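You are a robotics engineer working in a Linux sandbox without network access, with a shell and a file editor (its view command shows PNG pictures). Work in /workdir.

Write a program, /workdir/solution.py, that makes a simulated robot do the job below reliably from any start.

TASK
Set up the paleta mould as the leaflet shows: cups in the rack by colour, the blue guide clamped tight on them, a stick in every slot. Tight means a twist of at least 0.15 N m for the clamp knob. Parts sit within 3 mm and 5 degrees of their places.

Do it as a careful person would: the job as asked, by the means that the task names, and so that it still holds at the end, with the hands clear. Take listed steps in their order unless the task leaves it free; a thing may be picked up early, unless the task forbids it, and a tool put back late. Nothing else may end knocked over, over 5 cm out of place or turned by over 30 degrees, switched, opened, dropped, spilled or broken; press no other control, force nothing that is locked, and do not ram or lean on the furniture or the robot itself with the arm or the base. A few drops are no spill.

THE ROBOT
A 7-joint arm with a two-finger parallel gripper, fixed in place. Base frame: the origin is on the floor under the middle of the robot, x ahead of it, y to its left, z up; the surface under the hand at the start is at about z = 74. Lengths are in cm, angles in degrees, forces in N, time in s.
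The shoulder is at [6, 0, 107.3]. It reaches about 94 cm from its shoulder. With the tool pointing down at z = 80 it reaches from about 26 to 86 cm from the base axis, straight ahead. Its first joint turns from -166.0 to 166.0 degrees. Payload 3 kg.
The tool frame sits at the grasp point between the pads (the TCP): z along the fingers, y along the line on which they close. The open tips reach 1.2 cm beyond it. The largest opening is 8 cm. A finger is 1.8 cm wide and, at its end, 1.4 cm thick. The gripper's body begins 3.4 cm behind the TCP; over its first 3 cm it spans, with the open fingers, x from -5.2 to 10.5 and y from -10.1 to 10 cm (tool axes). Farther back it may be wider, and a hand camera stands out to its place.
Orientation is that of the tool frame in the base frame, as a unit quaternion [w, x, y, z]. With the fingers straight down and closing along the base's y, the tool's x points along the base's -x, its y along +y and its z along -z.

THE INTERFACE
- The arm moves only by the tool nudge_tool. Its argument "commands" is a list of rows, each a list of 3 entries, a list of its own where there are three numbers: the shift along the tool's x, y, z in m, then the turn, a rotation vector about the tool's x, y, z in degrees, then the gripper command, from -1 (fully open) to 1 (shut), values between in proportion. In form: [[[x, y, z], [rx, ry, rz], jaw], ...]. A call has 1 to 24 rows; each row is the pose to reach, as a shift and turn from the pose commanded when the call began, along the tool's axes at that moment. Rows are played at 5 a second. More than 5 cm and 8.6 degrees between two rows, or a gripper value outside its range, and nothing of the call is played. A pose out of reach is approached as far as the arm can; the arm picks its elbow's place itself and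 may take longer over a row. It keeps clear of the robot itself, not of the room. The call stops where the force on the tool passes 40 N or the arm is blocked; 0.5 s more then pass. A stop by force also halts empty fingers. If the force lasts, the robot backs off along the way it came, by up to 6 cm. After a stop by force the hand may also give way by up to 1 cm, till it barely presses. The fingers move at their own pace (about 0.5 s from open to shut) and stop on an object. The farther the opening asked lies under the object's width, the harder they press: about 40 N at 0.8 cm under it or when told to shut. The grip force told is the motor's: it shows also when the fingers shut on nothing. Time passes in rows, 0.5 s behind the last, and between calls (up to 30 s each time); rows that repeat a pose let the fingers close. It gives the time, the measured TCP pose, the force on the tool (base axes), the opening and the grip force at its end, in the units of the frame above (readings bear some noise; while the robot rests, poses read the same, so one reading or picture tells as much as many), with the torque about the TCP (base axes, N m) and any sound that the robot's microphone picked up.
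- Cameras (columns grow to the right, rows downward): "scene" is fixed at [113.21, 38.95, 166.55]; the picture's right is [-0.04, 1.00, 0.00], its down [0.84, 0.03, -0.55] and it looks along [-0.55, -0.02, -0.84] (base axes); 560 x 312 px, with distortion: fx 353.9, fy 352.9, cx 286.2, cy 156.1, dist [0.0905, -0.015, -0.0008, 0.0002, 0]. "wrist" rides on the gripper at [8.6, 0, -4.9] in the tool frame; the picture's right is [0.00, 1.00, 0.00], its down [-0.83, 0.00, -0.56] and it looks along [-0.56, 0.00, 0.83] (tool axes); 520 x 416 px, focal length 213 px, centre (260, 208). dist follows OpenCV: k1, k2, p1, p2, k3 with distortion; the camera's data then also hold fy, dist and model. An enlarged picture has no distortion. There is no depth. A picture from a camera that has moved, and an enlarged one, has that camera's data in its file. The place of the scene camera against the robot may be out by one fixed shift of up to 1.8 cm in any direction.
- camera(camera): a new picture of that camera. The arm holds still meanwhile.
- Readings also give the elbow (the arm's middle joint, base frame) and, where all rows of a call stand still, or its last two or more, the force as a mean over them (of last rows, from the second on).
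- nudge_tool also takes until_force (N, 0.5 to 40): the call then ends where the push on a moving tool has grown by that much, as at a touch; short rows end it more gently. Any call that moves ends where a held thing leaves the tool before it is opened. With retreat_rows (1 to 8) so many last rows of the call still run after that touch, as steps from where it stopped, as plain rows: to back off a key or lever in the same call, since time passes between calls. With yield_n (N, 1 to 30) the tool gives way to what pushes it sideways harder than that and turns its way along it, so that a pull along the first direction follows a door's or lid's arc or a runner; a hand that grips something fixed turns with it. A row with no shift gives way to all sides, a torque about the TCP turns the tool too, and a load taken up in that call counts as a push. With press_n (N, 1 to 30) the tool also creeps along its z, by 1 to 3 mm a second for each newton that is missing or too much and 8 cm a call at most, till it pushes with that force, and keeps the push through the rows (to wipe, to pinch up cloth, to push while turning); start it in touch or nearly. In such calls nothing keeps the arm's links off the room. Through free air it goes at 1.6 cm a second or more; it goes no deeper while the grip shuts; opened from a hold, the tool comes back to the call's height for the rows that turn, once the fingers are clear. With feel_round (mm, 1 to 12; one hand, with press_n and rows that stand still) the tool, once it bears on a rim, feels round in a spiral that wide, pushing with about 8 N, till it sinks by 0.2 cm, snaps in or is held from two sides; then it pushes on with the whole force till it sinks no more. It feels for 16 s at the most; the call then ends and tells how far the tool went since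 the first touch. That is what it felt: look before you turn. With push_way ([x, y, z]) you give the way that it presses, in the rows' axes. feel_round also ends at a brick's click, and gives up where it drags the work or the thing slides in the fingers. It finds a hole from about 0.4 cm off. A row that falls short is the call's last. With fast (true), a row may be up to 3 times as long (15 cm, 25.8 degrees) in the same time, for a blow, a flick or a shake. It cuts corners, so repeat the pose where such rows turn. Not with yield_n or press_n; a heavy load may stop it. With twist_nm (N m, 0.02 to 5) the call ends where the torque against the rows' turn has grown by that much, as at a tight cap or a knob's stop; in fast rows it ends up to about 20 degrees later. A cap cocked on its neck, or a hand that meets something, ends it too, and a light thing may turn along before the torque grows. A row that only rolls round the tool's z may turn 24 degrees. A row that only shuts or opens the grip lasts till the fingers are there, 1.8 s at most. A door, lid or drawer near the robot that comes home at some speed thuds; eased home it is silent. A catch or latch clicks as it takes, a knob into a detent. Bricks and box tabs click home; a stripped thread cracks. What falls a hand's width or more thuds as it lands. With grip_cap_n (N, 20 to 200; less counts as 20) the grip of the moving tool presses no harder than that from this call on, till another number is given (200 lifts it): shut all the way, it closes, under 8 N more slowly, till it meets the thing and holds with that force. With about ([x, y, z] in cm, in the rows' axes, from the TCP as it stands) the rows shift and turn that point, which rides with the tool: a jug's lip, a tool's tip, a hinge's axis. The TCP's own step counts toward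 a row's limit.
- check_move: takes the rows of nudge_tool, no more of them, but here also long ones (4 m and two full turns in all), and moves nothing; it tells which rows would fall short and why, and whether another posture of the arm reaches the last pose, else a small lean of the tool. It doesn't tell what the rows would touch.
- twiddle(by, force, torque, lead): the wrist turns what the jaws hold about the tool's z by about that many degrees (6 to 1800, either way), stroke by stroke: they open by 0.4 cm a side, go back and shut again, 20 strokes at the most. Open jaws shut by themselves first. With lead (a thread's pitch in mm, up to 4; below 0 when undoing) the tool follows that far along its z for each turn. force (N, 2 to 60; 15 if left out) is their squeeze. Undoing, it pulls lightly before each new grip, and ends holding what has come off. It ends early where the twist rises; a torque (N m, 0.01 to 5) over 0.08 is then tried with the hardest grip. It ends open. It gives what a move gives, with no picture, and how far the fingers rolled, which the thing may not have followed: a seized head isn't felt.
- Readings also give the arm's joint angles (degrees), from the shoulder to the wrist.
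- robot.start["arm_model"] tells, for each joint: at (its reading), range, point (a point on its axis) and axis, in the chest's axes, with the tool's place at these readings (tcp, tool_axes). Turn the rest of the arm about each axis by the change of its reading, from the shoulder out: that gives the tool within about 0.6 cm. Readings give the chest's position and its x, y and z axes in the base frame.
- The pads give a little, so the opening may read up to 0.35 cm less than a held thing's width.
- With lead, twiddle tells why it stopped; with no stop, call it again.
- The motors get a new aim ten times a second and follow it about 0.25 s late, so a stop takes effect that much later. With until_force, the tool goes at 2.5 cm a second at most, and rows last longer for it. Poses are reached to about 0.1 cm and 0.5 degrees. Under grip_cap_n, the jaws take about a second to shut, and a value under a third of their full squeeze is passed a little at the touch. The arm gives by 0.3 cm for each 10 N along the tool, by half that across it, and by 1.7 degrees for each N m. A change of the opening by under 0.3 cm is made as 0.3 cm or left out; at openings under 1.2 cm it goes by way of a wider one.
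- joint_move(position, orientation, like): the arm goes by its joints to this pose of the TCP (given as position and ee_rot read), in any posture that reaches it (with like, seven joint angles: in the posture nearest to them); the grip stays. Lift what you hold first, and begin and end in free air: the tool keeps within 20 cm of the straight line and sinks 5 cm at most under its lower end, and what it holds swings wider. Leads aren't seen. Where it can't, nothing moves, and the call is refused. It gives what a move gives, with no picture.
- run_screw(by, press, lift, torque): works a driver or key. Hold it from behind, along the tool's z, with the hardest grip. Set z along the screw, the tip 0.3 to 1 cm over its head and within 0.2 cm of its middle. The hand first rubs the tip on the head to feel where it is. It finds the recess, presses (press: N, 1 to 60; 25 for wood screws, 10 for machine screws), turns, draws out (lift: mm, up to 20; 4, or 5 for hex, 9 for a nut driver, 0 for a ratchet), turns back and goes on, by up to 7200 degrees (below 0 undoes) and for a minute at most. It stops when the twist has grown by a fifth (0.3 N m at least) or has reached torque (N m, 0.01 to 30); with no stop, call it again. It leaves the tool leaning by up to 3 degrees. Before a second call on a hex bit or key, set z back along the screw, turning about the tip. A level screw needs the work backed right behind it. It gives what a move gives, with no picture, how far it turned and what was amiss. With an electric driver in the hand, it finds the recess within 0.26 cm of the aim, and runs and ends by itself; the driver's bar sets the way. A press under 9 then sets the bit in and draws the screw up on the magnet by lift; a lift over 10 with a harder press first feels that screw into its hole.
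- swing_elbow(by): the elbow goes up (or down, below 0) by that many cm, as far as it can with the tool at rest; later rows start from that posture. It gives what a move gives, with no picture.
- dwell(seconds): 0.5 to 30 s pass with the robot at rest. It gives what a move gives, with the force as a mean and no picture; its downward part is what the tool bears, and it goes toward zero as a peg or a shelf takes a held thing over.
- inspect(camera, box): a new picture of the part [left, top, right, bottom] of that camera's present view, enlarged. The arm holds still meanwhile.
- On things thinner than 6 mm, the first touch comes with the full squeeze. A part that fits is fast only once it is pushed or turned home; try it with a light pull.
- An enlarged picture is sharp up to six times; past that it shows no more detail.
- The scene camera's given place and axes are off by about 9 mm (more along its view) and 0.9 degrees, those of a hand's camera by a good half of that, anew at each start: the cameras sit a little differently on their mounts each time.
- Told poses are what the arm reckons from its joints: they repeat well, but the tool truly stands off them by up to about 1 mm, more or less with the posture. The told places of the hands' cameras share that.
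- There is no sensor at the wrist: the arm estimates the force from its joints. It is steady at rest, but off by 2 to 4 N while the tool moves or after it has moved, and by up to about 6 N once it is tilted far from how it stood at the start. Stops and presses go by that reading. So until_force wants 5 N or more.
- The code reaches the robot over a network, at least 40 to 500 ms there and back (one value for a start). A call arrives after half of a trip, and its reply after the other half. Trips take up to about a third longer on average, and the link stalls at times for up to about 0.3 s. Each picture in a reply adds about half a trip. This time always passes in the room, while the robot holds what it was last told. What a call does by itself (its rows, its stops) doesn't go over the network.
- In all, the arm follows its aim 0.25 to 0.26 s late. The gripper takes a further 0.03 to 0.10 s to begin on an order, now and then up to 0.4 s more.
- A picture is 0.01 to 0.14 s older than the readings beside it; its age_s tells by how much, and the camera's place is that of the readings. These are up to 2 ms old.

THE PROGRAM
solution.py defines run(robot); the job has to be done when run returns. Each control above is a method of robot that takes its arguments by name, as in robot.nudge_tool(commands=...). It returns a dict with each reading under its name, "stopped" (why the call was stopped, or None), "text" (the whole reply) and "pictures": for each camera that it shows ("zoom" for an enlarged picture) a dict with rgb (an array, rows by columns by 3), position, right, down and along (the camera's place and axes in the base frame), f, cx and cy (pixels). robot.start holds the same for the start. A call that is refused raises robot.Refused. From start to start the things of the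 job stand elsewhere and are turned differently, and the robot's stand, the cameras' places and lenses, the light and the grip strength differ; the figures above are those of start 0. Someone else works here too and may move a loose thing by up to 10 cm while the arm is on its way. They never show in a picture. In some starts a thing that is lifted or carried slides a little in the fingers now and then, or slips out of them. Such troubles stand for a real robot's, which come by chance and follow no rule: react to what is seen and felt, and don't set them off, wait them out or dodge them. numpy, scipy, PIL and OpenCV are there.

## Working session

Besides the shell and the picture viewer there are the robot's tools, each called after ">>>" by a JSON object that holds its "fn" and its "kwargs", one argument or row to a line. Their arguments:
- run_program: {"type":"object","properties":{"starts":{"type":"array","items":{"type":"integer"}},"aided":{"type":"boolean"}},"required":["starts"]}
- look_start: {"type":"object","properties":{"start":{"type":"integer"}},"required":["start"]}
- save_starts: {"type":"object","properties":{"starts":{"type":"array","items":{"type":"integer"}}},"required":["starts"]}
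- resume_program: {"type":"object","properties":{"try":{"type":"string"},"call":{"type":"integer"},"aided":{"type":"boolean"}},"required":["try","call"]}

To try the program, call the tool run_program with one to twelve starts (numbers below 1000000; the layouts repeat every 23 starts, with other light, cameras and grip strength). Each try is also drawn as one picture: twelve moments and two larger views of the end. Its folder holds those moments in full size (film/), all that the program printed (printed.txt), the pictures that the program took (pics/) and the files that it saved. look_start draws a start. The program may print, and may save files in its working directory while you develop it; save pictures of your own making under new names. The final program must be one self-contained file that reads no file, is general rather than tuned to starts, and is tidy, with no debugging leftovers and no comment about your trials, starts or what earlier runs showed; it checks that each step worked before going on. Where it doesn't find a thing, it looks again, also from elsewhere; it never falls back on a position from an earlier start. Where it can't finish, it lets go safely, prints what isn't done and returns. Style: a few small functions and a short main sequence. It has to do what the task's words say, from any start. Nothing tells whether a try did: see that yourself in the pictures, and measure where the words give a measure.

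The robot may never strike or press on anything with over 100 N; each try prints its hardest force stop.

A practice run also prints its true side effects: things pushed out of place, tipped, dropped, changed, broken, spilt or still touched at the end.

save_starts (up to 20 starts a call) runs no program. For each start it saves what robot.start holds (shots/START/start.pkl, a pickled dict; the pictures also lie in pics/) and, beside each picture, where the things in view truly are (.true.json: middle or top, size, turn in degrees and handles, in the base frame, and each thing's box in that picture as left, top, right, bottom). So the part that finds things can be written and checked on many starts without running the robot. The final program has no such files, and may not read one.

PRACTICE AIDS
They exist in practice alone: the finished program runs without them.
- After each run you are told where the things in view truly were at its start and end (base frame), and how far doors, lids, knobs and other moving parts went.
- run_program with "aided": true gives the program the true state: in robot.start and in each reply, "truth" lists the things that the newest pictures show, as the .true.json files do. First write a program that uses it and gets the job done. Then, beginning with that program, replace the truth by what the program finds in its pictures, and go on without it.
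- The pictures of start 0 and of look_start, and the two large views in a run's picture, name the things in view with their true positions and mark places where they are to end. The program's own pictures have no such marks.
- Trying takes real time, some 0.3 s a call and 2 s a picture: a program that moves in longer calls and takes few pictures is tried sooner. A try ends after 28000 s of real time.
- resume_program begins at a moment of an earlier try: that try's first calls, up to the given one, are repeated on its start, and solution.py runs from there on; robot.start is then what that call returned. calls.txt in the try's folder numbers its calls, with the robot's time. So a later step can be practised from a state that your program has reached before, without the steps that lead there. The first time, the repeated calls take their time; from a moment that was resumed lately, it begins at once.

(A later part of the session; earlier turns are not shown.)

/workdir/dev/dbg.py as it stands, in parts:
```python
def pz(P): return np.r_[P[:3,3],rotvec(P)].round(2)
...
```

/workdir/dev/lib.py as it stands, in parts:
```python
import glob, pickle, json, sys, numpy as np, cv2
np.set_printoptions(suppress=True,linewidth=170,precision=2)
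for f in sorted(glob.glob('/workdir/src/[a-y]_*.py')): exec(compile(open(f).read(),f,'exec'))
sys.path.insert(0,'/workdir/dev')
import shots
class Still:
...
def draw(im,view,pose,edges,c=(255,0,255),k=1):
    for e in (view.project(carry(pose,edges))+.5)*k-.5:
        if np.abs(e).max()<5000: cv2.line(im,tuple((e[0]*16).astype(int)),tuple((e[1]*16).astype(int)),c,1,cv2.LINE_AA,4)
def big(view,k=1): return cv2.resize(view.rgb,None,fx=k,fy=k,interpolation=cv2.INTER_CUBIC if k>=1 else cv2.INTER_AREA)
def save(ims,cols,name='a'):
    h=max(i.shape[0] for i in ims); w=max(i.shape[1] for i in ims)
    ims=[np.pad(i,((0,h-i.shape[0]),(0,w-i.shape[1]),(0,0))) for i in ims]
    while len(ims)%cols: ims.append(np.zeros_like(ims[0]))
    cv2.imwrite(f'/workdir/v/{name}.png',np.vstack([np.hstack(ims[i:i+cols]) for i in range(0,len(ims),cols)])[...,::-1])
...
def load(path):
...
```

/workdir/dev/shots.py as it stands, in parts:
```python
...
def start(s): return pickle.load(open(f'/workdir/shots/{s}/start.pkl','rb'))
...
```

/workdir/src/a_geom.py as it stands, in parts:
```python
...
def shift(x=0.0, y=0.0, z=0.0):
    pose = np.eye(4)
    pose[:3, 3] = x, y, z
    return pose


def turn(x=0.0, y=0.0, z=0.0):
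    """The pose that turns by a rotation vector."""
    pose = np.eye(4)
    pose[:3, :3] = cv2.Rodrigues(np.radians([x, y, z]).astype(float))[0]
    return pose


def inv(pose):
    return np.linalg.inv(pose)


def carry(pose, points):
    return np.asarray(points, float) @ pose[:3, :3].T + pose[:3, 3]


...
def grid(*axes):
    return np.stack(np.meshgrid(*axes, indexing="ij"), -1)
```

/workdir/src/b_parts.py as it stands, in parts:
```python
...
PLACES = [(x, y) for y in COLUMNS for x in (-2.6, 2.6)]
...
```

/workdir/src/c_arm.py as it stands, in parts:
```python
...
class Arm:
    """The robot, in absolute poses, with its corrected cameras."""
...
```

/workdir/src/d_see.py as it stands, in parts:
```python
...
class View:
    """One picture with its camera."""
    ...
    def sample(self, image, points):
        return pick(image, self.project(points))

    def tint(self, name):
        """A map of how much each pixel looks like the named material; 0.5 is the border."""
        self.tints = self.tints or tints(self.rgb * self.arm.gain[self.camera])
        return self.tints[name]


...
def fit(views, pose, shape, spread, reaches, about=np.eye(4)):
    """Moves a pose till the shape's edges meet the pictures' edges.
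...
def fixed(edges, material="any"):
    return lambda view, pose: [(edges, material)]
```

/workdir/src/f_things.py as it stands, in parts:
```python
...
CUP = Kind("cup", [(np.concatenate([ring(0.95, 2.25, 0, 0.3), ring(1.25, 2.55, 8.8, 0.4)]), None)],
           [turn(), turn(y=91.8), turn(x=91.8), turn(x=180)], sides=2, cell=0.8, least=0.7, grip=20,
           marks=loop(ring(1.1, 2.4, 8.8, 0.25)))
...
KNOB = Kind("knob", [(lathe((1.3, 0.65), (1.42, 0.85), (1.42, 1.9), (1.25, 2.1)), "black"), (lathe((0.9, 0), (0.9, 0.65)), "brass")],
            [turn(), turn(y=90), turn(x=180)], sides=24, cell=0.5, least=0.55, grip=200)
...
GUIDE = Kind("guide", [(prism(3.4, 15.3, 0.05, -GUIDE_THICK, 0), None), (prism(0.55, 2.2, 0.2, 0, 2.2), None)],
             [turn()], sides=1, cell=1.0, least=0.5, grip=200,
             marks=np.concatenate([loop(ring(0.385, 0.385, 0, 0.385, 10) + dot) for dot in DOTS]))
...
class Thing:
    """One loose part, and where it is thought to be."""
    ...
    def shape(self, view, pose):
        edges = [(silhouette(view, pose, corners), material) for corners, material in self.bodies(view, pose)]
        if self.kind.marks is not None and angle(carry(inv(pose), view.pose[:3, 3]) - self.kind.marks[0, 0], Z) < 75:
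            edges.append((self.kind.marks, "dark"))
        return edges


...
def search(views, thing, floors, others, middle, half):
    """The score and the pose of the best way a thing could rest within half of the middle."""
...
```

```bash
cd /workdir && ls runs/*/log.pkl | tr '\n' ' '; cat > dev/loadset.py <<'E'
import sys,re; sys.path.insert(0,'/workdir/dev')
from lib import *
def loadset(runs):
    out=[]
    for run in runs:
        L=load(f'/workdir/runs/{run}/log.pkl')
        if 'loads' not in L: continue
        i=0; first=True
        for l in open(f'/workdir/runs/{run}/out.txt'):
            if '] plan ' in l:
                name=re.search(r'plan (.*?) [-0-9]',l).group(1)
                h=[float(x) for x in re.search(r'hold \[(.*?)\]',l).group(1).split()]
                hold=shift(*h[:3])@turn(*h[3:]); k=0
            if '] load ' in l:
                n=int(l[1:l.index(']')])
                kind={'knob':KNOB,'guide':GUIDE}.get(name,CUP)
                t=Thing(kind,{'knob':'knob','guide':'blue'}.get(name,name.split()[0])); t.in_hand=inv(hold)
                tr=[x for m,x in L.get('truths',[]) if m==n]
                out.append(dict(run=run,n=n,k=k,thing=t,view=L['loads'][i],truth=tr[0] if tr else None)); i+=1; k+=1
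    return out
def true_mid(d):
    if not d['truth']: return None
    m=carry(d['view'].tool@d['thing'].in_hand,d['thing'].kind.middle)
    c=[x for x in d['truth'] if np.linalg.norm(np.array(x['centre'])-m)<2 and d['thing'].kind.name in x['name']]
    return c[0] if c else None
E
python3 - <<'E'
import sys; sys.path.insert(0,'/workdir/dev')
from loadset import *
D=loadset(['021_start2','021_start6','021_start10'])
for d in D:
    t,v=d['thing'],d['view']
    if t.kind is not CUP: continue
    guess=v.tool@t.in_hand
    pose,share=fit([v],guess,t.shape,(0.5,0.05,0.5,1,6,1),(0.7,0.4,0.25,0.15,0.1),inv(guess)@v.tool)
    c=true_mid(d)
    loc=lambda p: carry(inv(v.tool),p)
    print(d['run'][4:],d['n'],t.material[:3],'bottom',loc(pose[:3,3])-loc(guess[:3,3]),'top',loc(carry(pose,8.8*Z))-loc(carry(guess,8.8*Z)),round(share,2),'true mid', None if c is None else (loc(c['centre'])-loc(carry(guess,4.4*Z)),c['tilt']))
E
```

```text
runs/005_start0/log.pkl runs/006_start0/log.pkl runs/007_start1/log.pkl runs/009_start2/log.pkl runs/009_start7/log.pkl runs/009_start8/log.pkl runs/009_start9/log.pkl runs/010_start1/log.pkl runs/011_start1/log.pkl runs/012_start1/log.pkl runs/012_start2/log.pkl runs/013_start1/log.pkl runs/014_start1/log.pkl runs/015_start1/log.pkl runs/016_start1/log.pkl runs/017_start1/log.pkl runs/018_start1/log.pkl runs/019_start1/log.pkl runs/020_start1/log.pkl runs/021_start10/log.pkl runs/021_start2/log.pkl runs/021_start6/log.pkl start2 40 red bottom [-0.07  0.04  0.08] top [-0.03 -0.11  0.08] 0.58 true mid (array([ 0.1 ,  0.16, -0.11]), 1)
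start2 46 red bottom [-0.02  0.06  0.09] top [-0.02 -0.16  0.1 ] 0.67 true mid (array([-0.01,  0.09, -0.1 ]), 1)
start2 51 red bottom [0.02 0.09 0.09] top [-0.04 -0.15  0.09] 0.59 true mid (array([ 0.01,  0.15, -0.04]), 1)
start2 56 red bottom [0.04 0.11 0.07] top [-0.02 -0.15  0.08] 0.61 true mid (array([-0.  ,  0.1 , -0.06]), 0)
start2 61 red bottom [0.11 0.1  0.05] top [-0.01 -0.16  0.05] 0.65 true mid (array([ 0.04,  0.1 , -0.09]), 0)
start2 66 red bottom [0.17 0.09 0.04] top [-0.04 -0.15  0.05] 0.57 true mid (array([ 0.09,  0.08, -0.12]), 1)
start2 71 red bottom [0.19 0.09 0.01] top [-0.04 -0.15  0.02] 0.63 true mid (array([ 0.05,  0.12, -0.17]), 0)
start2 87 pur bottom [-0.09 -0.03  0.02] top [-0.05 -0.11  0.02] 0.49 true mid (array([ 0.05,  0.11, -0.1 ]), 1)
start2 93 pur bottom [-0.03  0.02 -0.  ] top [-0.01 -0.15  0.  ] 0.64 true mid (array([-0.04,  0.12, -0.1 ]), 1)
start2 98 pur bottom [ 0.18  0.08 -0.04] top [-0.06 -0.15 -0.03] 0.6 true mid (array([ 0.07,  0.11, -0.19]), 2)
start2 103 pur bottom [ 0.26  0.12 -0.05] top [-0.06 -0.16 -0.04] 0.63 true mid (array([ 0.07,  0.13, -0.26]), 1)
start2 108 pur bottom [ 0.24  0.15 -0.08] top [-0.07 -0.17 -0.07] 0.6 true mid (array([ 0.13,  0.19, -0.27]), 0)
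start2 113 pur bottom [ 0.36  0.11 -0.1 ] top [-0.11 -0.15 -0.09] 0.6 true mid (array([ 0.16,  0.17, -0.31]), 1)
start2 118 pur bottom [ 0.45  0.12 -0.15] top [-0.11 -0.17 -0.13] 0.66 true mid (array([ 0.22,  0.14, -0.34]), 1)
start2 136 gre bottom [-0.11  0.05  0.09] top [-0.04 -0.17  0.09] 0.74 true mid (array([-0.01,  0.16, -0.12]), 1)
start2 142 gre bottom [-0.07  0.06  0.06] top [-0.   -0.15  0.06] 0.66 true mid (array([-0.03,  0.12, -0.15]), 0)
start2 159 pur bottom [-0.12  0.01  0.08] top [-0.1  -0.16  0.08] 0.7 true mid (array([-0.01,  0.13, -0.09]), 2)
start2 191 pur bottom [ 0.44 -0.01  0.42] top [ 0.06  0.01 -0.19] 0.53 true mid (array([ 0.16, -0.01, -0.01]), 88)
start2 198 pur bottom [0.09 0.01 0.04] top [-0.02 -0.09 -0.15] 0.55 true mid (array([ 0.19, -0.11, -0.06]), 3)
start2 217 pur bottom [-0.18 -0.01  0.11] top [-0.14 -0.17  0.11] 0.71 true mid (array([-0.07,  0.11, -0.06]), 2)
start2 223 pur bottom [-0.35 -0.1   0.16] top [-0.25 -0.1   0.16] 0.54 true mid (array([ 0.  ,  0.03, -0.1 ]), 0)
start2 249 gre bottom [-0.04 -0.05  0.  ] top [-0.03 -0.13  0.  ] 0.57 true mid (array([ 0.17, -0.04, -0.17]), 0)
start2 256 gre bottom [-0.01 -0.11 -0.01] top [-0.01 -0.14 -0.01] 0.74 true mid (array([ 0.04,  0.03, -0.16]), 0)
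start2 261 gre bottom [ 0.07  0.04 -0.06] top [ 0.   -0.14 -0.06] 0.63 true mid (array([ 0.02,  0.09, -0.24]), 1)
start2 266 gre bottom [ 0.16  0.04 -0.08] top [ 0.01 -0.13 -0.08] 0.67 true mid (array([ 0.13,  0.11, -0.28]), 1)
start2 271 gre bottom [ 0.19  0.12 -0.12] top [-0.01 -0.14 -0.12] 0.62 true mid (array([ 0.03,  0.12, -0.31]), 1)
start2 276 gre bottom [ 0.21  0.1  -0.13] top [-0.02 -0.14 -0.12] 0.61 true mid (array([ 0.11,  0.09, -0.32]), 1)
start2 281 gre bottom [ 0.29  0.13 -0.18] top [-0.02 -0.14 -0.17] 0.62 true mid (array([ 0.12,  0.11, -0.32]), 1)
start2 308 yel bottom [-0.17  0.14 -0.08] top [ 0.11 -0.15  0.06] 0.58 true mid (array([ 0.29,  0.07, -0.03]), 1)
start2 314 yel bottom [-0.74 -0.03  0.06] top [-0.21 -0.1   0.32] 0.45 true mid (array([ 0.18, -0.  , -0.11]), 3)
start2 319 yel bottom [-0.2   0.33  0.14] top [-0.09 -0.1   0.2 ] 0.59 true mid (array([ 0.25,  0.15, -0.06]), 4)
start2 324 yel bottom [ 0.19 -0.   -0.01] top [ 0.12 -0.14 -0.05] 0.53 true mid (array([ 0.38,  0.18, -0.09]), 4)
start2 329 yel bottom [0.28 0.03 0.04] top [ 0.1  -0.13 -0.03] 0.51 true mid (array([ 0.37,  0.21, -0.15]), 3)
start2 334 yel bottom [-0.34  0.16 -0.03] top [ 0.09 -0.09  0.18] 0.33 true mid (array([ 0.33,  0.2 , -0.12]), 2)
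start2 339 yel bottom [0.28 0.03 0.02] top [ 0.11 -0.14 -0.06] 0.57 true mid (array([ 0.38,  0.25, -0.1 ]), 3)
start2 365 yel bottom [ 0.15 -0.1  -0.03] top [ 0.06 -0.16 -0.05] 0.69 true mid (array([ 0.06,  0.06, -0.18]), 0)
start2 372 yel bottom [-0.5  -0.15  0.06] top [-0.25 -0.09  0.12] 0.53 true mid (array([ 0.16, -0.08, -0.15]), 0)
start2 377 yel bottom [-0.26 -0.27 -0.01] top [-0.1  -0.12  0.03] 0.55 true mid (array([ 0.16, -0.07, -0.19]), 2)
start2 382 yel bottom [-0.43 -0.32 -0.13] top [-0.08 -0.12 -0.04] 0.52 true mid (array([ 0.14, -0.16, -0.24]), 1)
start2 408 red bottom [-0.1  -0.08  0.57] top [ 0.18 -0.18  0.05] 0.61 true mid (array([0.07, 0.03, 0.08]), 88)
start2 411 red bottom [-0.1  -0.14  0.54] top [ 0.15 -0.16  0.08] 0.81 true mid (array([0.07, 0.08, 0.11]), 92)
start2 430 red bottom [-0.33 -0.15  0.18] top [-0.02 -0.12 -0.11] 0.84 true mid (array([-0.05, -0.06,  0.09]), 88)
start2 434 red bottom [-0.28 -0.13  0.19] top [-0.1  -0.14  0.01] 0.74 true mid (array([-0.11, -0.03,  0.06]), 1)
start2 451 red bottom [-0.14  0.02  0.08] top [-0.11 -0.14  0.08] 0.59 true mid (array([ 0.  ,  0.19, -0.08]), 2)
start2 456 red bottom [-0.11  0.08  0.05] top [-0.08 -0.16  0.05] 0.67 true mid (array([-0.11,  0.09, -0.09]), 1)
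start2 461 red bottom [-0.08  0.12 -0.  ] top [-0.07 -0.15  0.  ] 0.64 true mid (array([-0.06,  0.14, -0.11]), 1)
start2 466 red bottom [-0.08  0.15  0.  ] top [-0.07 -0.15  0.01] 0.63 true mid (array([-0.02,  0.13, -0.14]), 0)
start2 471 red bottom [-0.1   0.14  0.03] top [-0.13 -0.14  0.04] 0.63 true mid (array([-0.05,  0.15, -0.19]), 0)
start2 476 red bottom [-0.09  0.18  0.03] top [-0.11 -0.15  0.03] 0.69 true mid (array([-0.07,  0.13, -0.2 ]), 0)
start2 481 red bottom [-0.08  0.21 -0.01] top [-0.07 -0.15 -0.  ] 0.66 true mid (array([-0.01,  0.17, -0.2 ]), 0)
start6 47 gre bottom [-0.2   0.05  0.15] top [-0.17 -0.03  0.15] 0.51 true mid (array([-0.06,  0.06, -0.11]), 0)
start6 52 gre bottom [-0.12  0.02  0.11] top [-0.09 -0.01  0.11] 0.65 true mid (array([-0.04, -0.08, -0.11]), 1)
start6 70 pur bottom [ 0.07 -0.04 -0.05] top [-0.   -0.04 -0.05] 0.56 true mid (array([ 0.01, -0.05, -0.26]), 0)
start6 76 pur bottom [-0.17 -0.02 -0.03] top [-0.11  0.   -0.03] 0.67 true mid (array([-0.16, -0.07, -0.21]), 1)
start6 94 red bottom [-0.08 -0.03  0.1 ] top [-0.06 -0.01  0.1 ] 0.67 true mid (array([ 0.05,  0.05, -0.16]), 0)
start6 99 red bottom [-0.08 -0.01  0.08] top [-0.03  0.    0.08] 0.66 true mid (array([ 0.04, -0.  , -0.15]), 0)
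start6 116 yel bottom [-0.24 -0.07  0.15] top [-0.24  0.    0.16] 0.55 true mid (array([-0.07,  0.03, -0.09]), 0)
start6 121 yel bottom [-0.19 -0.01  0.09] top [-0.15 -0.02  0.09] 0.63 true mid (array([-0.1 , -0.05, -0.06]), 1)
start6 140 gre bottom [-0.21 -0.08  0.03] top [-0.18  0.02  0.03] 0.53 true mid (array([ 0.06, -0.08, -0.2 ]), 0)
start6 146 gre bottom [-0.17 -0.02 -0.03] top [-0.1  -0.   -0.03] 0.63 true mid (array([-0.16, -0.03, -0.28]), 0)
start6 163 red bottom [-0.15  0.08  0.05] top [-0.09 -0.01  0.05] 0.6 true mid (array([-0.11, -0.01, -0.16]), 1)
start6 168 red bottom [-0.16  0.07  0.04] top [-0.1  -0.01  0.04] 0.66 true mid (array([-0.05, -0.06, -0.16]), 1)
start6 187 yel bottom [0.06 0.   0.1 ] top [ 0.   -0.03  0.1 ] 0.62 true mid (array([-0.1 ,  0.05, -0.08]), 0)
start6 192 yel bottom [-0.15  0.03  0.11] top [-0.1   0.    0.11] 0.7 true mid (array([-0.05, -0.02, -0.03]), 1)
start6 211 pur bottom [-0.23 -0.09  0.01] top [-0.19  0.01  0.01] 0.57 true mid (array([-0.19, -0.04, -0.23]), 0)
start6 216 pur bottom [-0.22 -0.01 -0.01] top [-0.18  0.01 -0.01] 0.64 true mid (array([-0.14, -0.06, -0.2 ]), 1)
start10 40 yel bottom [-0.28  0.06  0.14] top [-0.24  0.06  0.14] 0.55 true mid (array([ 0.02,  0.02, -0.04]), 0)
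start10 46 yel bottom [-0.11  0.04  0.06] top [-0.13  0.07  0.06] 0.61 true mid (array([ 0.01, -0.01, -0.12]), 1)
start10 63 pur bottom [-0.03  0.01 -0.03] top [-0.07  0.06 -0.03] 0.57 true mid (array([-0.01,  0.03, -0.12]), 1)
start10 69 pur bottom [-0.02  0.04 -0.07] top [-0.04  0.09 -0.07] 0.63 true mid (array([ 0.05,  0.01, -0.23]), 0)
start10 89 gre bottom [-0.27  0.03  0.09] top [-0.23  0.07  0.09] 0.59 true mid (array([-0.11,  0.01, -0.09]), 1)
start10 96 gre bottom [-0.2  -0.05  0.02] top [-0.16  0.08  0.02] 0.61 true mid (array([-0.07, -0.06, -0.08]), 1)
start10 115 red bottom [-0.03  0.07  0.01] top [-0.01  0.08  0.01] 0.5 true mid (array([ 0.17,  0.04, -0.11]), 0)
start10 120 red bottom [-0.01  0.08 -0.02] top [ 0.01  0.07 -0.02] 0.59 true mid (array([ 0.23,  0.04, -0.09]), 0)
start10 139 yel bottom [-0.09 -0.09  0.07] top [-0.09  0.07  0.07] 0.6 true mid (array([-0.06, -0.1 , -0.05]), 1)
start10 144 yel bottom [-0.15 -0.05  0.11] top [-0.17  0.05  0.11] 0.59 true mid (array([-0.08, -0.01, -0.06]), 0)
start10 149 yel bottom [-0.46 -0.16  0.27] top [-0.46 -0.01  0.27] 0.57 true mid (array([-0.01, -0.07, -0.04]), 1)
start10 154 yel bottom [ 0.02 -0.13  0.05] top [-0.11  0.05  0.05] 0.66 true mid (array([ 0.01, -0.09, -0.11]), 1)
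start10 159 yel bottom [-0.04 -0.13  0.06] top [-0.12  0.05  0.06] 0.63 true mid (array([-0.04, -0.06, -0.05]), 1)
start10 164 yel bottom [-0.11 -0.09  0.05] top [-0.12  0.05  0.05] 0.7 true mid (array([-0.07, -0.07, -0.08]), 2)
start10 184 pur bottom [-0.04  0.17  0.06] top [-0.09  0.02  0.06] 0.55 true mid (array([ 0.11,  0.05, -0.03]), 0)
start10 190 pur bottom [0.04 0.12 0.01] top [-0.    0.06  0.01] 0.58 true mid (array([ 0.05,  0.01, -0.11]), 1)
start10 208 red bottom [-0.05  0.06 -0.07] top [ 0.09  0.06 -0.13] 0.9 true mid (array([ 0.1 ,  0.  , -0.24]), 0)
start10 215 red bottom [-0.05  0.04 -0.11] top [ 0.04  0.06 -0.14] 0.79 true mid (array([ 0.1 ,  0.07, -0.27]), 1)
start10 234 red bottom [-0.04  0.13 -0.05] top [-0.02  0.06 -0.05] 0.66 true mid (array([ 0.06,  0.14, -0.2 ]), 0)
start10 241 red bottom [-0.08  0.16 -0.07] top [-0.03  0.09 -0.07] 0.51 true mid (array([ 0.  ,  0.09, -0.18]), 0)
start10 261 gre bottom [-0.19  0.01  0.12] top [0.04 0.07 0.08] 0.92 true mid (array([-0.04, -0.01, -0.04]), 0)
start10 267 gre bottom [-0.13  0.04  0.03] top [-0.03  0.06  0.01] 0.88 true mid (array([ 0.09,  0.01, -0.08]), 1)
start10 284 gre bottom [-0.13 -0.03  0.07] top [-0.12  0.05  0.07] 0.57 true mid (array([-0.02,  0.01, -0.03]), 0)
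start10 290 gre bottom [-0.16 -0.06  0.07] top [-0.15  0.07  0.07] 0.6 true mid (array([-0.05, -0.01, -0.05]), 0)
```

```bash
cd /workdir && python3 - <<'E'
import sys; sys.path.insert(0,'/workdir/dev')
from loadset import *
import re
for run in ['021_start2','021_start6','021_start10']:
    L=load(f'runs/{run}/log.pkl')
    txt=open(f'runs/{run}/out.txt').read()
    r=[float(x) for x in re.search(r'rack \[(.*?)\]',txt).group(1).split()]
    rack=shift(*r[:3])@turn(*r[3:])
    n0=int(re.search(r'\[(\d+)\] CHECKPOINT cups',txt).group(1))
    print(run,r,'skew',pz(L['skew']['wrist']), 'final rack',pz(inv(rack)@L['rack']))
    g=[x for n,t in L['truths'] if n<30 for x in t if 'guide' in x['name']][0]
    print(' guide truth in my rack frame',carry(inv(rack),g['centre']),g['yaw'], 'my guide', pz(inv(rack)@L['guide']))
    seen={}
    for n,t in L['truths']:
        if n<=n0+8:
            for x in t:
                if 'cup' in x['name']:
                    p=carry(inv(rack),x['centre'])
                    for i,(a,b) in enumerate(PLACES):
                        if np.linalg.norm(p-[a,b,4.9])<0.8: seen[i]=p-[a,b,4.9]
    print(np.array([seen[i] for i in sorted(seen)]).T)
    print([ (x['name'],x['centre'],x['yaw']) for n,t in L['truths'][:1]+L['truths'][-1:] for x in t if 'rack' in x['name']])
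E
grep -v '  !' runs/021_start2/out.txt | cut -c1-150 | grep -E 'plan|lower' | head -48
```

```text
021_start2 [48.24, 39.5, 75.12, 0.0, 0.0, 45.35] skew [-0.15 -0.04  0.26  0.41  0.5  -0.45] final rack [ 0.01  0.13  0.    0.    0.   -0.12]
[30] plan red cup 0.15 [ -1.61 -27.47  -0.01   0.     0.    79.57] hold [   0.      0.      7.8  -127.28  127.28    0.  ] 2.5 stop [ 2.6 -9.3  0.5  0.
[48] lower True [ 0.02 -0.23 -5.58  0.25  0.24 -0.12] [0.9 1.3 0.1]
[53] lower True [-0.12 -0.19 -5.21  0.28 -0.07  0.36] [0.5 1.3 1.3]
[58] lower True [ 0.07 -0.13 -5.6  -0.3  -0.24 -0.29] [-0.9  0.6  0. ]
[63] lower True [-0.09 -0.18 -5.56 -0.13  0.07  0.16] [-1.4  1.8 -1.4]
[68] lower True [-0.14 -0.11 -5.57  0.01  0.06 -0.15] [0.2 1.7 0.6]
[73] lower False [ 0.02 -0.    0.08 -0.15 -0.27 -0.07] [-1.1  1.5  2.1]
[77] plan purple cup 0.15 [  7.3  -21.43  -0.01   0.     0.    66.48] hold [   0.      0.      7.8  -127.28  127.28    0.  ] 2.5 stop [-2.6  9.3  0.5 
[95] lower True [-0.07 -0.17 -5.53  0.23  0.36  0.12] [0.3 3.8 1.4]
[100] lower True [-0.15 -0.2  -5.57  0.09  0.34  0.11] [ 1.   1.9 -0.7]
[105] lower True [-0.21 -0.24 -5.57  0.03  0.16  0.01] [-1.8  1.   1.4]
[110] lower True [-0.19 -0.2  -5.57 -0.02 -0.08 -0.12] [-0.6  0.6 -1.3]
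[115] lower True [-0.32 -0.31 -5.55 -0.3   0.05  0.1 ] [0.1 1.8 1.4]
[120] lower False [-0.03 -0.11  0.05  0.27 -0.05 -0.21] [0.1 5.2 2.8]
[124] plan green cup 0.18 [ -3.08 -38.84  -0.04   0.     0.   -34.83] hold [   0.      0.      7.8  -127.28  127.28    0.  ] 2.5 stop [2.6 3.1 0.5 0. 
[145] lower False [-0.13 -0.12  0.06 -0.07 -0.16  0.07] [-0.7  7.4  1.5]
[149] plan purple cup 0.6 [  5.07 -37.99  -0.06   0.     0.   -72.16] hold [  -0.     -0.      8.4  -127.28  127.28    0.  ] 2.5 stop [2.6 9.3 0.5 0. 
[180] plan purple cup 5.55 [   1.98  -42.66    0.22  111.41   31.34 -107.96] hold [   0.61    0.      4.75   -0.   -120.     -0.  ] 4.9 stop [-20.    
[200] lower False [ 0.04  0.02 -0.11 -0.14 -0.05 -0.3 ] [ 0.5 -0.2  4.7]
[204] plan purple cup 0.59 [-19.61  44.1   -1.21   0.     0.   -42.51] hold [  -0.     -0.      8.4  -127.28  127.28    0.  ] 2.5 stop [2.6 9.3 0.5 0.
[226] lower False [ 0.05 -0.03  0.04  0.57 -0.    0.17] [-6.6 -0.4  4.4]
[239] plan green cup 0.78 [ 12.2  -35.07  -0.07   0.     0.     5.99] hold [  -0.     -0.      8.4  -127.28  127.28    0.  ] 2.5 stop [-2.6  3.1  0.5 
[258] lower True [ 0.02  0.02 -5.6  -0.01  0.06  0.09] [-1.4  1.8 -1.7]
[263] lower True [-0.06 -0.1  -5.57 -0.07  0.02  0.11] [-1.   2.1  0.5]
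[268] lower True [-0.13 -0.16 -5.56 -0.13 -0.12  0.17] [ 0.8  1.5 -1.1]
[273] lower True [-0.16 -0.16 -5.56 -0.3   0.43  0.1 ] [-0.3  2.5 -2.2]
[278] lower True [-0.12 -0.14 -5.55  0.02 -0.06 -0.33] [-1.   0.5  2.3]
[283] lower False [-0.03 -0.08  0.08  0.04 -0.12 -0.3 ] [-2.5  3.7  2. ]
[298] plan yellow cup 0.9 [ -5.84 -21.14  -0.05   0.     0.    46.63] hold [   0.      0.24    8.35  114.04 -114.04   24.24] 2.5 stop [-2.6 -3.1  0.5 
[316] lower True [ 2.42 -0.21 -4.92 -0.06  0.05  0.11] [-0.4  2.  -0.4]
[321] lower True [ 2.32 -0.22 -5.05 -0.15 -0.01 -0.31] [-1.2  2.3  0.1]
[326] lower True [ 2.22 -0.3  -5.06  0.    0.1   0.  ] [-0.6  0.8  1. ]
[331] lower True [ 2.23 -0.36 -5.17  0.22 -0.12  0.12] [0.4 1.8 0.1]
[336] lower True [ 2.19 -0.37 -5.01  0.1   0.26 -0.1 ] [-2.4  2.5  1.1]
[341] lower False [ 0.   -0.05 -0.02 -0.01  0.06 -0.32] [0.  3.6 4. ]
[355] plan yellow cup 2.07 [ 18.38 -25.46  -0.05   0.     0.   -12.05] hold [   0.      0.12    8.39  120.95 -120.95   12.71] 2.5 stop [ 2.6 -3.1  0.5
[374] lower True [ 1.39  0.1  -5.37  0.1   0.23 -0.15] [-0.7  1.4 -1.2]
[379] lower True [ 1.33  0.09 -5.45  0.1   0.08  0.02] [-0.6  1.7 -2.2]
[384] lower True [-0.    0.01  0.   -0.17 -0.08  0.16] [-0.5  1.1  0.8]
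[398] plan red cup 9.72 [ 10.85 -43.56   1.46  91.76  -2.98  -2.89] hold [  0.     1.82   0.95  46.72 -46.72  80.93] 2.4 stop [  4.28 -30.24   2.82  8
[413] lower False [-0.06  0.02  0.11 -0.28  0.09 -0.26] [-1.6  2.2  0. ]
[417] plan red cup 4.47 [  4.39 -30.06   2.8   89.27 -25.16 -24.38] hold [   0.      0.      7.2  -100.84  100.84   41.77] 2.5 stop [  2.   -34.     0
[436] lower False [-0.14 -0.05 -0.06  0.05  0.22  0.24] [0.7 0.8 2.4]
[440] plan red cup 0.61 [  2.15 -34.02  -0.06   0.     0.   102.82] hold [  -0.     -0.      8.4  -127.28  127.28    0.  ] 2.5 stop [-2.6 -9.3  0.5  0
[458] lower True [-0.04 -0.2  -5.59 -0.01  0.16  0.25] [-1.3  2.6  1.6]
[463] lower True [-0.03 -0.24 -5.61  0.13  0.27  0.09] [0.5 2.4 0. ]
[468] lower True [-0.04 -0.26 -5.6   0.18 -0.13  0.  ] [0.  0.8 1.9]
[473] lower True [-0.09 -0.28 -5.61  0.07  0.17 -0.05] [0.1 1.7 0.8]Traceback (most recent call last):
  File "<stdin>", line 11, in <module>
IndexError: list index out of range
```

```bash
cd /workdir && python3 - <<'E'
import sys; sys.path.insert(0,'/workdir/dev')
from loadset import *
import re
for run in ['021_start2','021_start6','021_start10']:
    L=load(f'runs/{run}/log.pkl')
    txt=open(f'runs/{run}/out.txt').read()
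    r=[float(x) for x in re.search(r'rack \[(.*?)\]',txt).group(1).split()]
    rack=shift(*r[:3])@turn(*r[3:])
    n0=int(re.search(r'\[(\d+)\] CHECKPOINT cups',txt).group(1))
    print(run,r,'skew',pz(L['skew']['wrist']), 'final rack',pz(inv(rack)@L['rack']),'my guide', pz(inv(rack)@L['guide']))
    prev={}
    for n,t in L['truths']:
        for x in t:
            if 'cup' not in x['name'] and 'stick' not in x['name'] and 'knob' not in x['name'] and prev.get(x['name'])!=(x['centre'],x['yaw']) and (n<n0 or 'rack' in x['name']):
                prev[x['name']]=(x['centre'],x['yaw']); print('  ',n,x['name'],x['centre'],x['yaw'],carry(inv(rack),x['centre']))
    seen={}
    for n,t in L['truths']:
        if n<=n0+8:
            for x in t:
                if 'cup' in x['name']:
                    p=carry(inv(rack),x['centre'])
                    for i,(a,b) in enumerate(PLACES):
                        if np.linalg.norm(p-[a,b,4.9])<0.8: seen[i]=p-[a,b,4.9]
    print(np.array([seen[i] for i in sorted(seen)]).T)
E
cat dev/shots.py | head -40
```

```text
021_start2 [48.24, 39.5, 75.12, 0.0, 0.0, 45.35] skew [-0.15 -0.04  0.26  0.41  0.5  -0.45] final rack [ 0.01  0.13  0.    0.    0.   -0.12] my guide [14.   -0.01  2.    0.    0.   -0.01]
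[[-0.1  -0.14 -0.06 -0.03 -0.1  -0.06  0.01 -0.03]
 [ 0.08  0.12  0.25  0.21  0.2   0.17  0.15  0.05]
 [ 0.08  0.08  0.08  0.08  0.08  0.08  0.08  0.08]]
021_start6 [57.02, 3.95, 75.09, 0.0, 0.0, -0.07] skew [-0.2  -0.4   0.42  0.3  -0.22  0.15] final rack [-0.01 -0.09  0.    0.    0.   -0.2 ] my guide [13.99 -0.    2.    0.    0.   -0.02]
[[-0.01  0.09 -0.02 -0.02 -0.02  0.08 -0.03 -0.03]
 [-0.05 -0.05 -0.05 -0.05 -0.05 -0.05 -0.05 -0.05]
 [ 0.11  0.11  0.11  0.11  0.11  0.11  0.11  0.11]]
021_start10 [5.91, 56.98, 75.17, 0.0, 0.0, 89.94] skew [-0.08  0.07  0.22 -0.46  0.32  0.33] final rack [-0.   -0.06  0.    0.    0.   -0.02] my guide [13.99  0.01  2.    0.    0.    0.06]
[[ 0.03  0.03  0.12  0.12  0.02  0.02  0.11 -0.09]
 [ 0.01  0.01  0.01 -0.09 -0.09 -0.09  0.01  0.01]
 [ 0.03  0.03  0.03  0.03  0.03  0.03  0.03  0.03]]
import pickle, json, numpy as np, cv2
def truth(s):
    T={}
    for c in ('scene','wrist'):
        for t in json.load(open(f'/workdir/shots/{s}/pics/000_{c}.true.json'))['things']: T[(t['name'],tuple(t['centre']))]=t
    return list(T.values())
def board(s):
    st=[t for t in truth(s%23) if 'stick' in t['name'] and t['tilt']==2]
    c=np.mean([t['centre'] for t in st],0); yaw=st[0]['yaw']
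    if s%23==14: c=np.array([-18.8,59.3,0])
    a=np.radians(yaw); U=np.array([np.cos(a),np.sin(a),0]); V=np.array([np.sin(a),-np.cos(a),0])
    return c*[1,1,0]-29.758*U-2.353*V,U,V
def start(s): return pickle.load(open(f'/workdir/shots/{s}/start.pkl','rb'))
def proj(p,X):
    R=np.array([p['right'],p['down'],p['along']]).T; Y=(X-p['position'])@R
    x,y=Y[...,0]/Y[...,2],Y[...,1]/Y[...,2]
    k1,k2,p1,p2,k3=p.get('dist',np.zeros(5)); r=x*x+y*y; k=1+k1*r+k2*r*r+k3*r**3
    x,y=x*k+2*p1*x*y+p2*(r+2*x*x),y*k+p1*(r+2*y*y)+2*p2*x*y
    return np.stack([p['f']*x+p['cx']-.5,p.get('fy',p['f'])*y+p['cy']-.5],-1)
if __name__=='__main__':
    ims=[]
    for s in range(23):
        o,U,V=board(s); p=start(s)['pictures']['scene']; sc=3.6
        A,B=np.meshgrid(np.arange(-70,65,1/sc),np.arange(-30,45,1/sc))
        X=o+A[...,None]*U+B[...,None]*V+[0,0,75]
        uv=proj(p,X).astype(np.float32); im=cv2.remap(p['rgb'],uv[...,0],uv[...,1],cv2.INTER_CUBIC)
        r=np.hypot(X[...,0]-6,X[...,1])
        for rr,c in ((79,(255,255,0)),(88,(255,0,0))): im[abs(r-rr)<.15]=c
        for u in range(-70,65,10):
            for v in range(-30,45,10): cv2.circle(im,(int((u+70)*sc),int((v+30)*sc)),1,(255,0,255),-1)
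        sh=np.array([6,0,0])-o
        cv2.putText(im,'%d sh %.1f %.1f'%(s,sh@U,sh@V),(250,15),0,.5,(255,255,255)); ims.append(im)
    ims.append(ims[0]*0)
    cv2.imwrite('/workdir/v/a.png',np.vstack([np.hstack(ims[i:i+4]) for i in range(0,24,4)])[...,::-1])
```

```bash
cd /workdir && cat > dev/o13.py <<'E'
import sys; sys.path.insert(0,'/workdir/dev')
from loadset import *
D=loadset(['021_start2','021_start10'])
ims=[]
for d in D:
    if (d['run'][9:],d['n']) not in [('2',314),('2',334),('2',372),('2',382),('10',149),('2',223)]: continue
    t,v=d['thing'],d['view']
    guess=v.tool@t.in_hand
    pose,share=fit([v],guess,t.shape,(0.5,0.05,0.5,1,6,1),(0.7,0.4,0.25,0.15,0.1),inv(guess)@v.tool)
    im=big(v,1)
    for e,m in t.shape(v,pose): draw(im,v,pose,e,(0,255,255))
    ims.append(im)
save(ims,3)
E
python3 dev/o13.py
```

```text
(no output)
```

View /workdir/v/a.png

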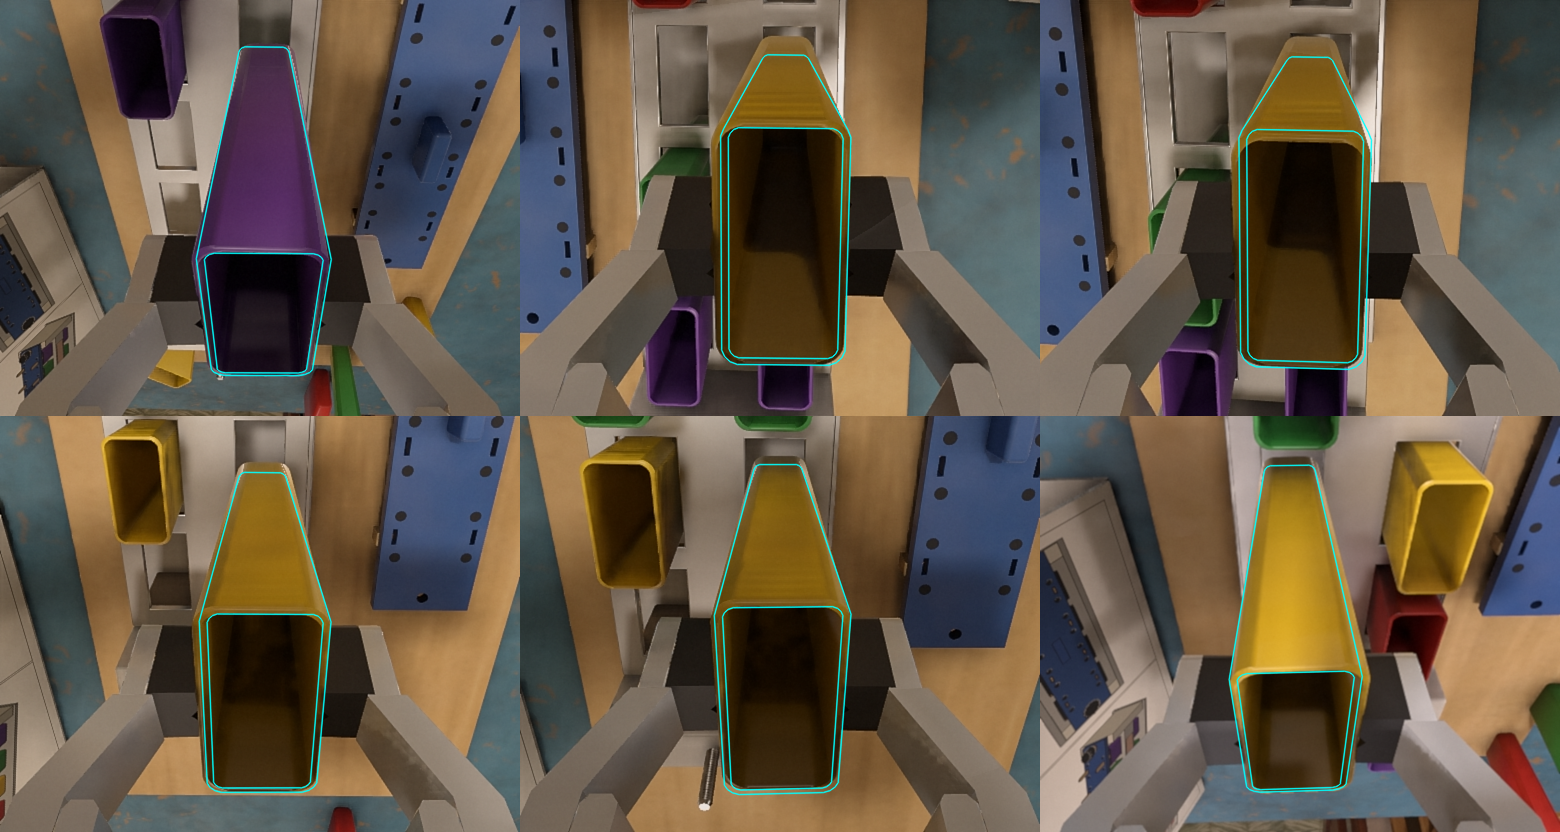

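```bash
cd /workdir && cat > dev/o14.py <<'E'
import sys; sys.path.insert(0,'/workdir/dev')
from lib import *
ims=[]
for run in ['021_start2','021_start6','021_start10']:
    L=load(f'runs/{run}/log.pkl')
    v=L['wide'][0]
    k=5
    im=big(v,k)
    for s in (-1,1):
        w=v.width/2
        E=np.array([[(0.9,s*w,-0.8),(0.9,s*w,1.2)],[(0.9,s*w,1.2),(0.9,s*(w+1.4),1.2)],[(0.9,s*w,1.2),(-0.9,s*w,1.2)],[(-0.9,s*w,1.2),(-0.9,s*w,-0.8)],[(0.9,s*w,0),(0.9,s*(w+.3),0)]])
        draw(im,v,v.tool,E,(255,0,255),k)
    ims+= [im[240*k:340*k,110*k:210*k],im[240*k:340*k,310*k:410*k]]
    print(v.width)
save([ims[i] for i in (0,2,4,1,3,5)],3)
E
python3 dev/o14.py
```

```text
8.0
7.99
8.0
```

View /workdir/v/a.png

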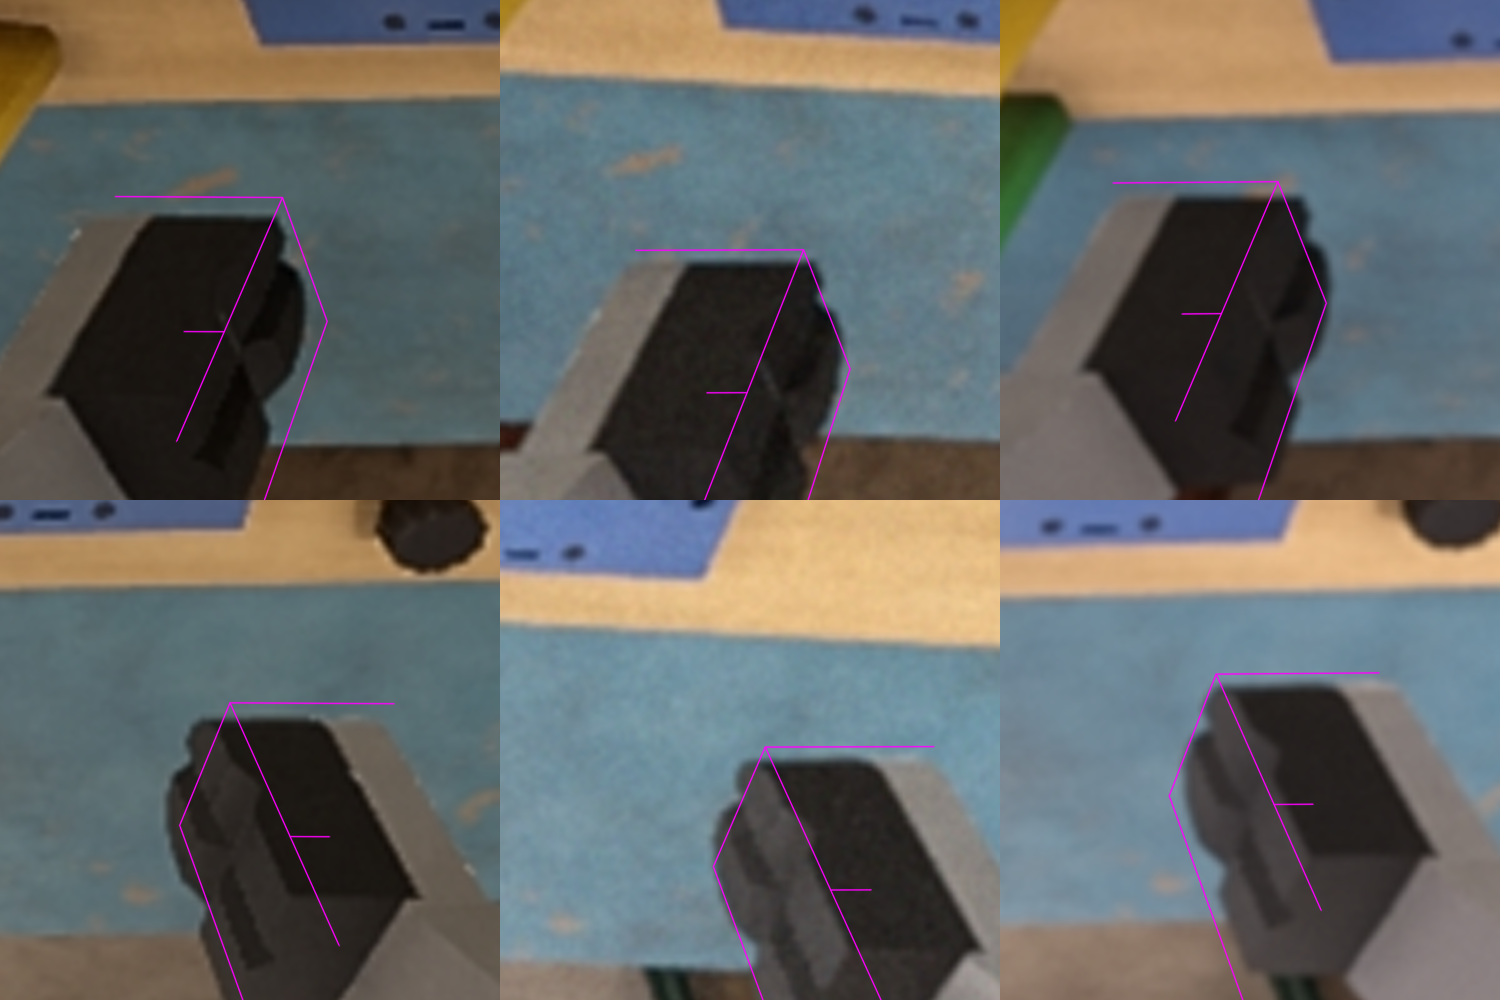

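```bash
cd /workdir && cat > dev/o15.py <<'E'
import sys; sys.path.insert(0,'/workdir/dev')
from lib import *
def pad_edges(s,y=5.0,z=1.05):
    E=np.array([[(0.9,4.2,z),(0.9,y-0.1,z)],[(0.9,y,z-0.1),(0.9,y,-0.4)]])*[1,s,1]
    return E if s>0 else E[:,::-1]
for run in ['005_start0','009_start2','009_start7','009_start8','009_start9','012_start1','021_start2','021_start6','021_start10']:
    try: L=load(f'runs/{run}/log.pkl'); L['wide']
    except Exception as e: continue
    R=[]
    for v in L['wide']:
        r=[]
        for s in (-1,1):
            E=np.repeat(pad_edges(s),3,0)
            p,sh=fit([v],v.tool,fixed(E,'dark'),(0,1,1,0,0,0),(0.4,0.2,0.1))
            r+=list((inv(v.tool)@p)[1:3,3])+[sh]
        R.append(r)
    print(run,np.median(R,0).round(3),np.std(R,0).round(3),pz(L['skew']['wrist']))
E
python3 - <<'E'
import re
s=open('/workdir/dev/o15.py').read().replace("np.set_printoptions","np.set_printoptions")
open('/workdir/dev/o15.py','w').write(s.replace("for run in","np.set_printoptions(precision=3)\nfor run in",1))
E
python3 dev/o15.py
```

```text
012_start1 [-0.  0.  0. -0.  0.  0.] [0. 0. 0. 0. 0. 0.] [-0.14 -0.48 -0.42  0.16  0.19 -0.62]
021_start2 [0. 0. 0. 0. 0. 0.] [0. 0. 0. 0. 0. 0.] [-0.15 -0.04  0.26  0.41  0.5  -0.45]
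021_start6 [0. 0. 0. 0. 0. 0.] [0. 0. 0. 0. 0. 0.] [-0.2  -0.4   0.42  0.3  -0.22  0.15]
021_start10 [0. 0. 0. 0. 0. 0.] [0. 0. 0. 0. 0. 0.] [-0.08  0.07  0.22 -0.46  0.32  0.33]
```

```bash
cd /workdir && cat > dev/o15.py <<'E'
import sys,re,os; sys.path.insert(0,'/workdir/dev')
from lib import *
np.set_printoptions(precision=3)
def find_pads(view):
    steps=np.arange(-0.6,0.6,0.01); out=[]
    for side in (-1,1):
        corner=np.array([0.9,side*5.0,1.05])
        for across,run in ((side*Y,-Z),(Z,-side*Y)):
            points=corner+grid(steps,np.arange(0.3,0.7,0.05))@[across,run]
            bright=view.sample(view.tint('any'),carry(view.tool,points)).mean((1,2))
            corner=corner+across*steps[np.convolve(np.gradient(bright),np.hanning(15),'same').argmax()]
        out.append(corner)
    return np.array(out)
SK={}
for f in sorted(glob.glob('runs/*/log.pkl')):
    try: SK[int(re.search(r'start(\d+)',f).group(1))]=pickle.load(open(f,'rb'))['skew']['wrist']
    except Exception as e: pass
for f in sorted(glob.glob('runs/021*/out.txt')):
    m=re.search(r'rack \[.*?\] guide \[.*?\] \S+ \[(.*?)\]',open(f).read()); r=[float(x) for x in m.group(1).split()]
    SK[int(re.search(r'start(\d+)',f).group(1))]=shift(*r[:3])@turn(*r[3:])
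A=[]
for n,sk in sorted(SK.items()):
    arm=Arm(Still(n)); arm.skew['wrist']=sk
    v=View(arm,'wrist',arm.robot.start['pictures']['wrist'])
    c=find_pads(v); A.append(c[:,1:].ravel())
    print(n,v.width,c[:,1:].ravel(),pz(sk),pz(arm.mounts[0]))
print(np.mean(A,0),np.std(A,0))
for run in ['021_start2','021_start6','021_start10']:
    L=load(f'runs/{run}/log.pkl')
    print(np.array([find_pads(v)[:,1:].ravel() for v in L['wide']]).T)
E
python3 dev/o15.py
```

```text
1 7.99 [-5.04  1.12  4.86  1.12] [-0.14 -0.48 -0.42  0.16  0.19 -0.62] [  8.63  -0.07  -4.79 -26.72 -26.72  87.09]
2 8.0 [-4.99  0.92  4.75  1.03] [-0.15 -0.04  0.26  0.41  0.5  -0.45] [  8.52   0.    -4.8  -26.83 -26.83  86.92]
3 8.0 [-4.85  0.93  4.92  0.91] [-0.31  0.2  -0.16 -0.2   0.18  0.05] [  8.56   0.06  -4.83 -26.76 -26.85  87.08]
4 8.0 [-4.97  0.95  4.85  0.95] [-0.17 -0.36 -0.24  0.12 -0.39  0.14] [  8.6    0.04  -4.8  -26.73 -26.9   86.97]
5 8.0 [-4.8   0.99  4.95  1.03] [ 0.31  0.12  1.03  0.39 -0.01  0.1 ] [  8.56   0.05  -4.79 -26.85 -26.82  87.01]
6 7.99 [-4.96  1.06  4.81  1.05] [-0.2  -0.4   0.42  0.3  -0.22  0.15] [  8.57  -0.08  -4.81 -26.97 -26.87  87.1 ]
7 8.01 [-5.01  1.19  4.94  1.15] [ 0.38 -0.23  0.98 -0.45  0.01 -0.16] [  8.67  -0.04  -4.8  -26.8  -26.77  87.08]
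8 8.02 [-4.84  1.01  5.06  0.89] [ 0.38 -0.17 -0.22 -0.31 -0.66  0.81] [  8.65   0.07  -4.82 -26.75 -26.75  87.13]
9 8.01 [-4.86  0.98  4.96  1.04] [-0.21  0.95 -0.44  0.06  0.43 -0.41] [  8.9    0.05  -4.6  -26.86 -26.84  87.  ]
10 8.0 [-4.89  1.05  4.98  1.1 ] [-0.08  0.07  0.22 -0.46  0.32  0.33] [  8.67   0.    -4.78 -26.8  -26.84  87.04]
[-4.921  1.02   4.908  1.027] [0.079 0.082 0.086 0.083]
[[-5.04 -5.08 -5.05 -5.04 -5.04 -5.05 -5.06 -5.06 -5.04]
 [ 1.    1.04  1.02  1.02  1.    1.03  1.02  1.03  1.03]
 [ 4.72  4.73  4.75  4.74  4.73  4.74  4.74  4.74  4.75]
 [ 1.03  1.07  1.07  1.07  1.05  1.07  1.07  1.07  1.07]]
[[-4.93 -4.94 -4.94 -4.94 -4.94 -4.94 -4.94 -4.95 -4.93]
 [ 1.08  1.09  1.08  1.29  1.06  1.09  1.08  1.09  1.07]
 [ 4.85  4.87  4.86  4.86  4.85  4.87  4.87  4.86  4.87]
 [ 1.07  1.09  1.08  1.07  1.06  1.08  1.08  1.08  1.07]]
[[-4.81 -4.79 -4.8  -4.8  -4.8  -4.82 -4.8  -4.8  -4.81]
 [ 1.04  1.01  1.    1.01  1.    1.03  1.    0.99  0.99]
 [ 5.    4.98  5.    4.99  5.    4.98  4.97  4.97  4.97]
 [ 1.06  1.03  1.05  1.04  1.05  1.04  1.02  1.02  1.03]]
```

```bash
cd /workdir && python3 - <<'E'
import sys; sys.path.insert(0,'/workdir/dev')
from lib import *
import re
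for run in ['021_start2','021_start6','021_start10']:
    L=load(f'runs/{run}/log.pkl')
    print(run,set(x['name'] for n,t in L['truths'] for x in t))
    txt=open(f'runs/{run}/out.txt').read()
    r=[float(x) for x in re.search(r'rack \[(.*?)\]',txt).group(1).split()]
    rack=shift(*r[:3])@turn(*r[3:])
    prev={}
    for n,t in L['truths']:
        for x in t:
            if not re.search('paleta cup|paleta stick|knob',x['name']) and prev.get(x['name'])!=(x['centre'],x['yaw']):
                prev[x['name']]=(x['centre'],x['yaw']); print('  ',n,x['name'],x['centre'],x['yaw'],x['size'],carry(inv(rack),x['centre']))
E
```

```text
021_start2 {'yellow paleta cup', 'red paleta cup', 'green paleta cup', 'paleta stick', 'purple paleta cup'}
021_start6 {'yellow paleta cup', 'red paleta cup', 'green paleta cup', 'paleta stick', 'purple paleta cup'}
021_start10 {'yellow paleta cup', 'red paleta cup', 'green paleta cup', 'paleta stick', 'purple paleta cup'}
```

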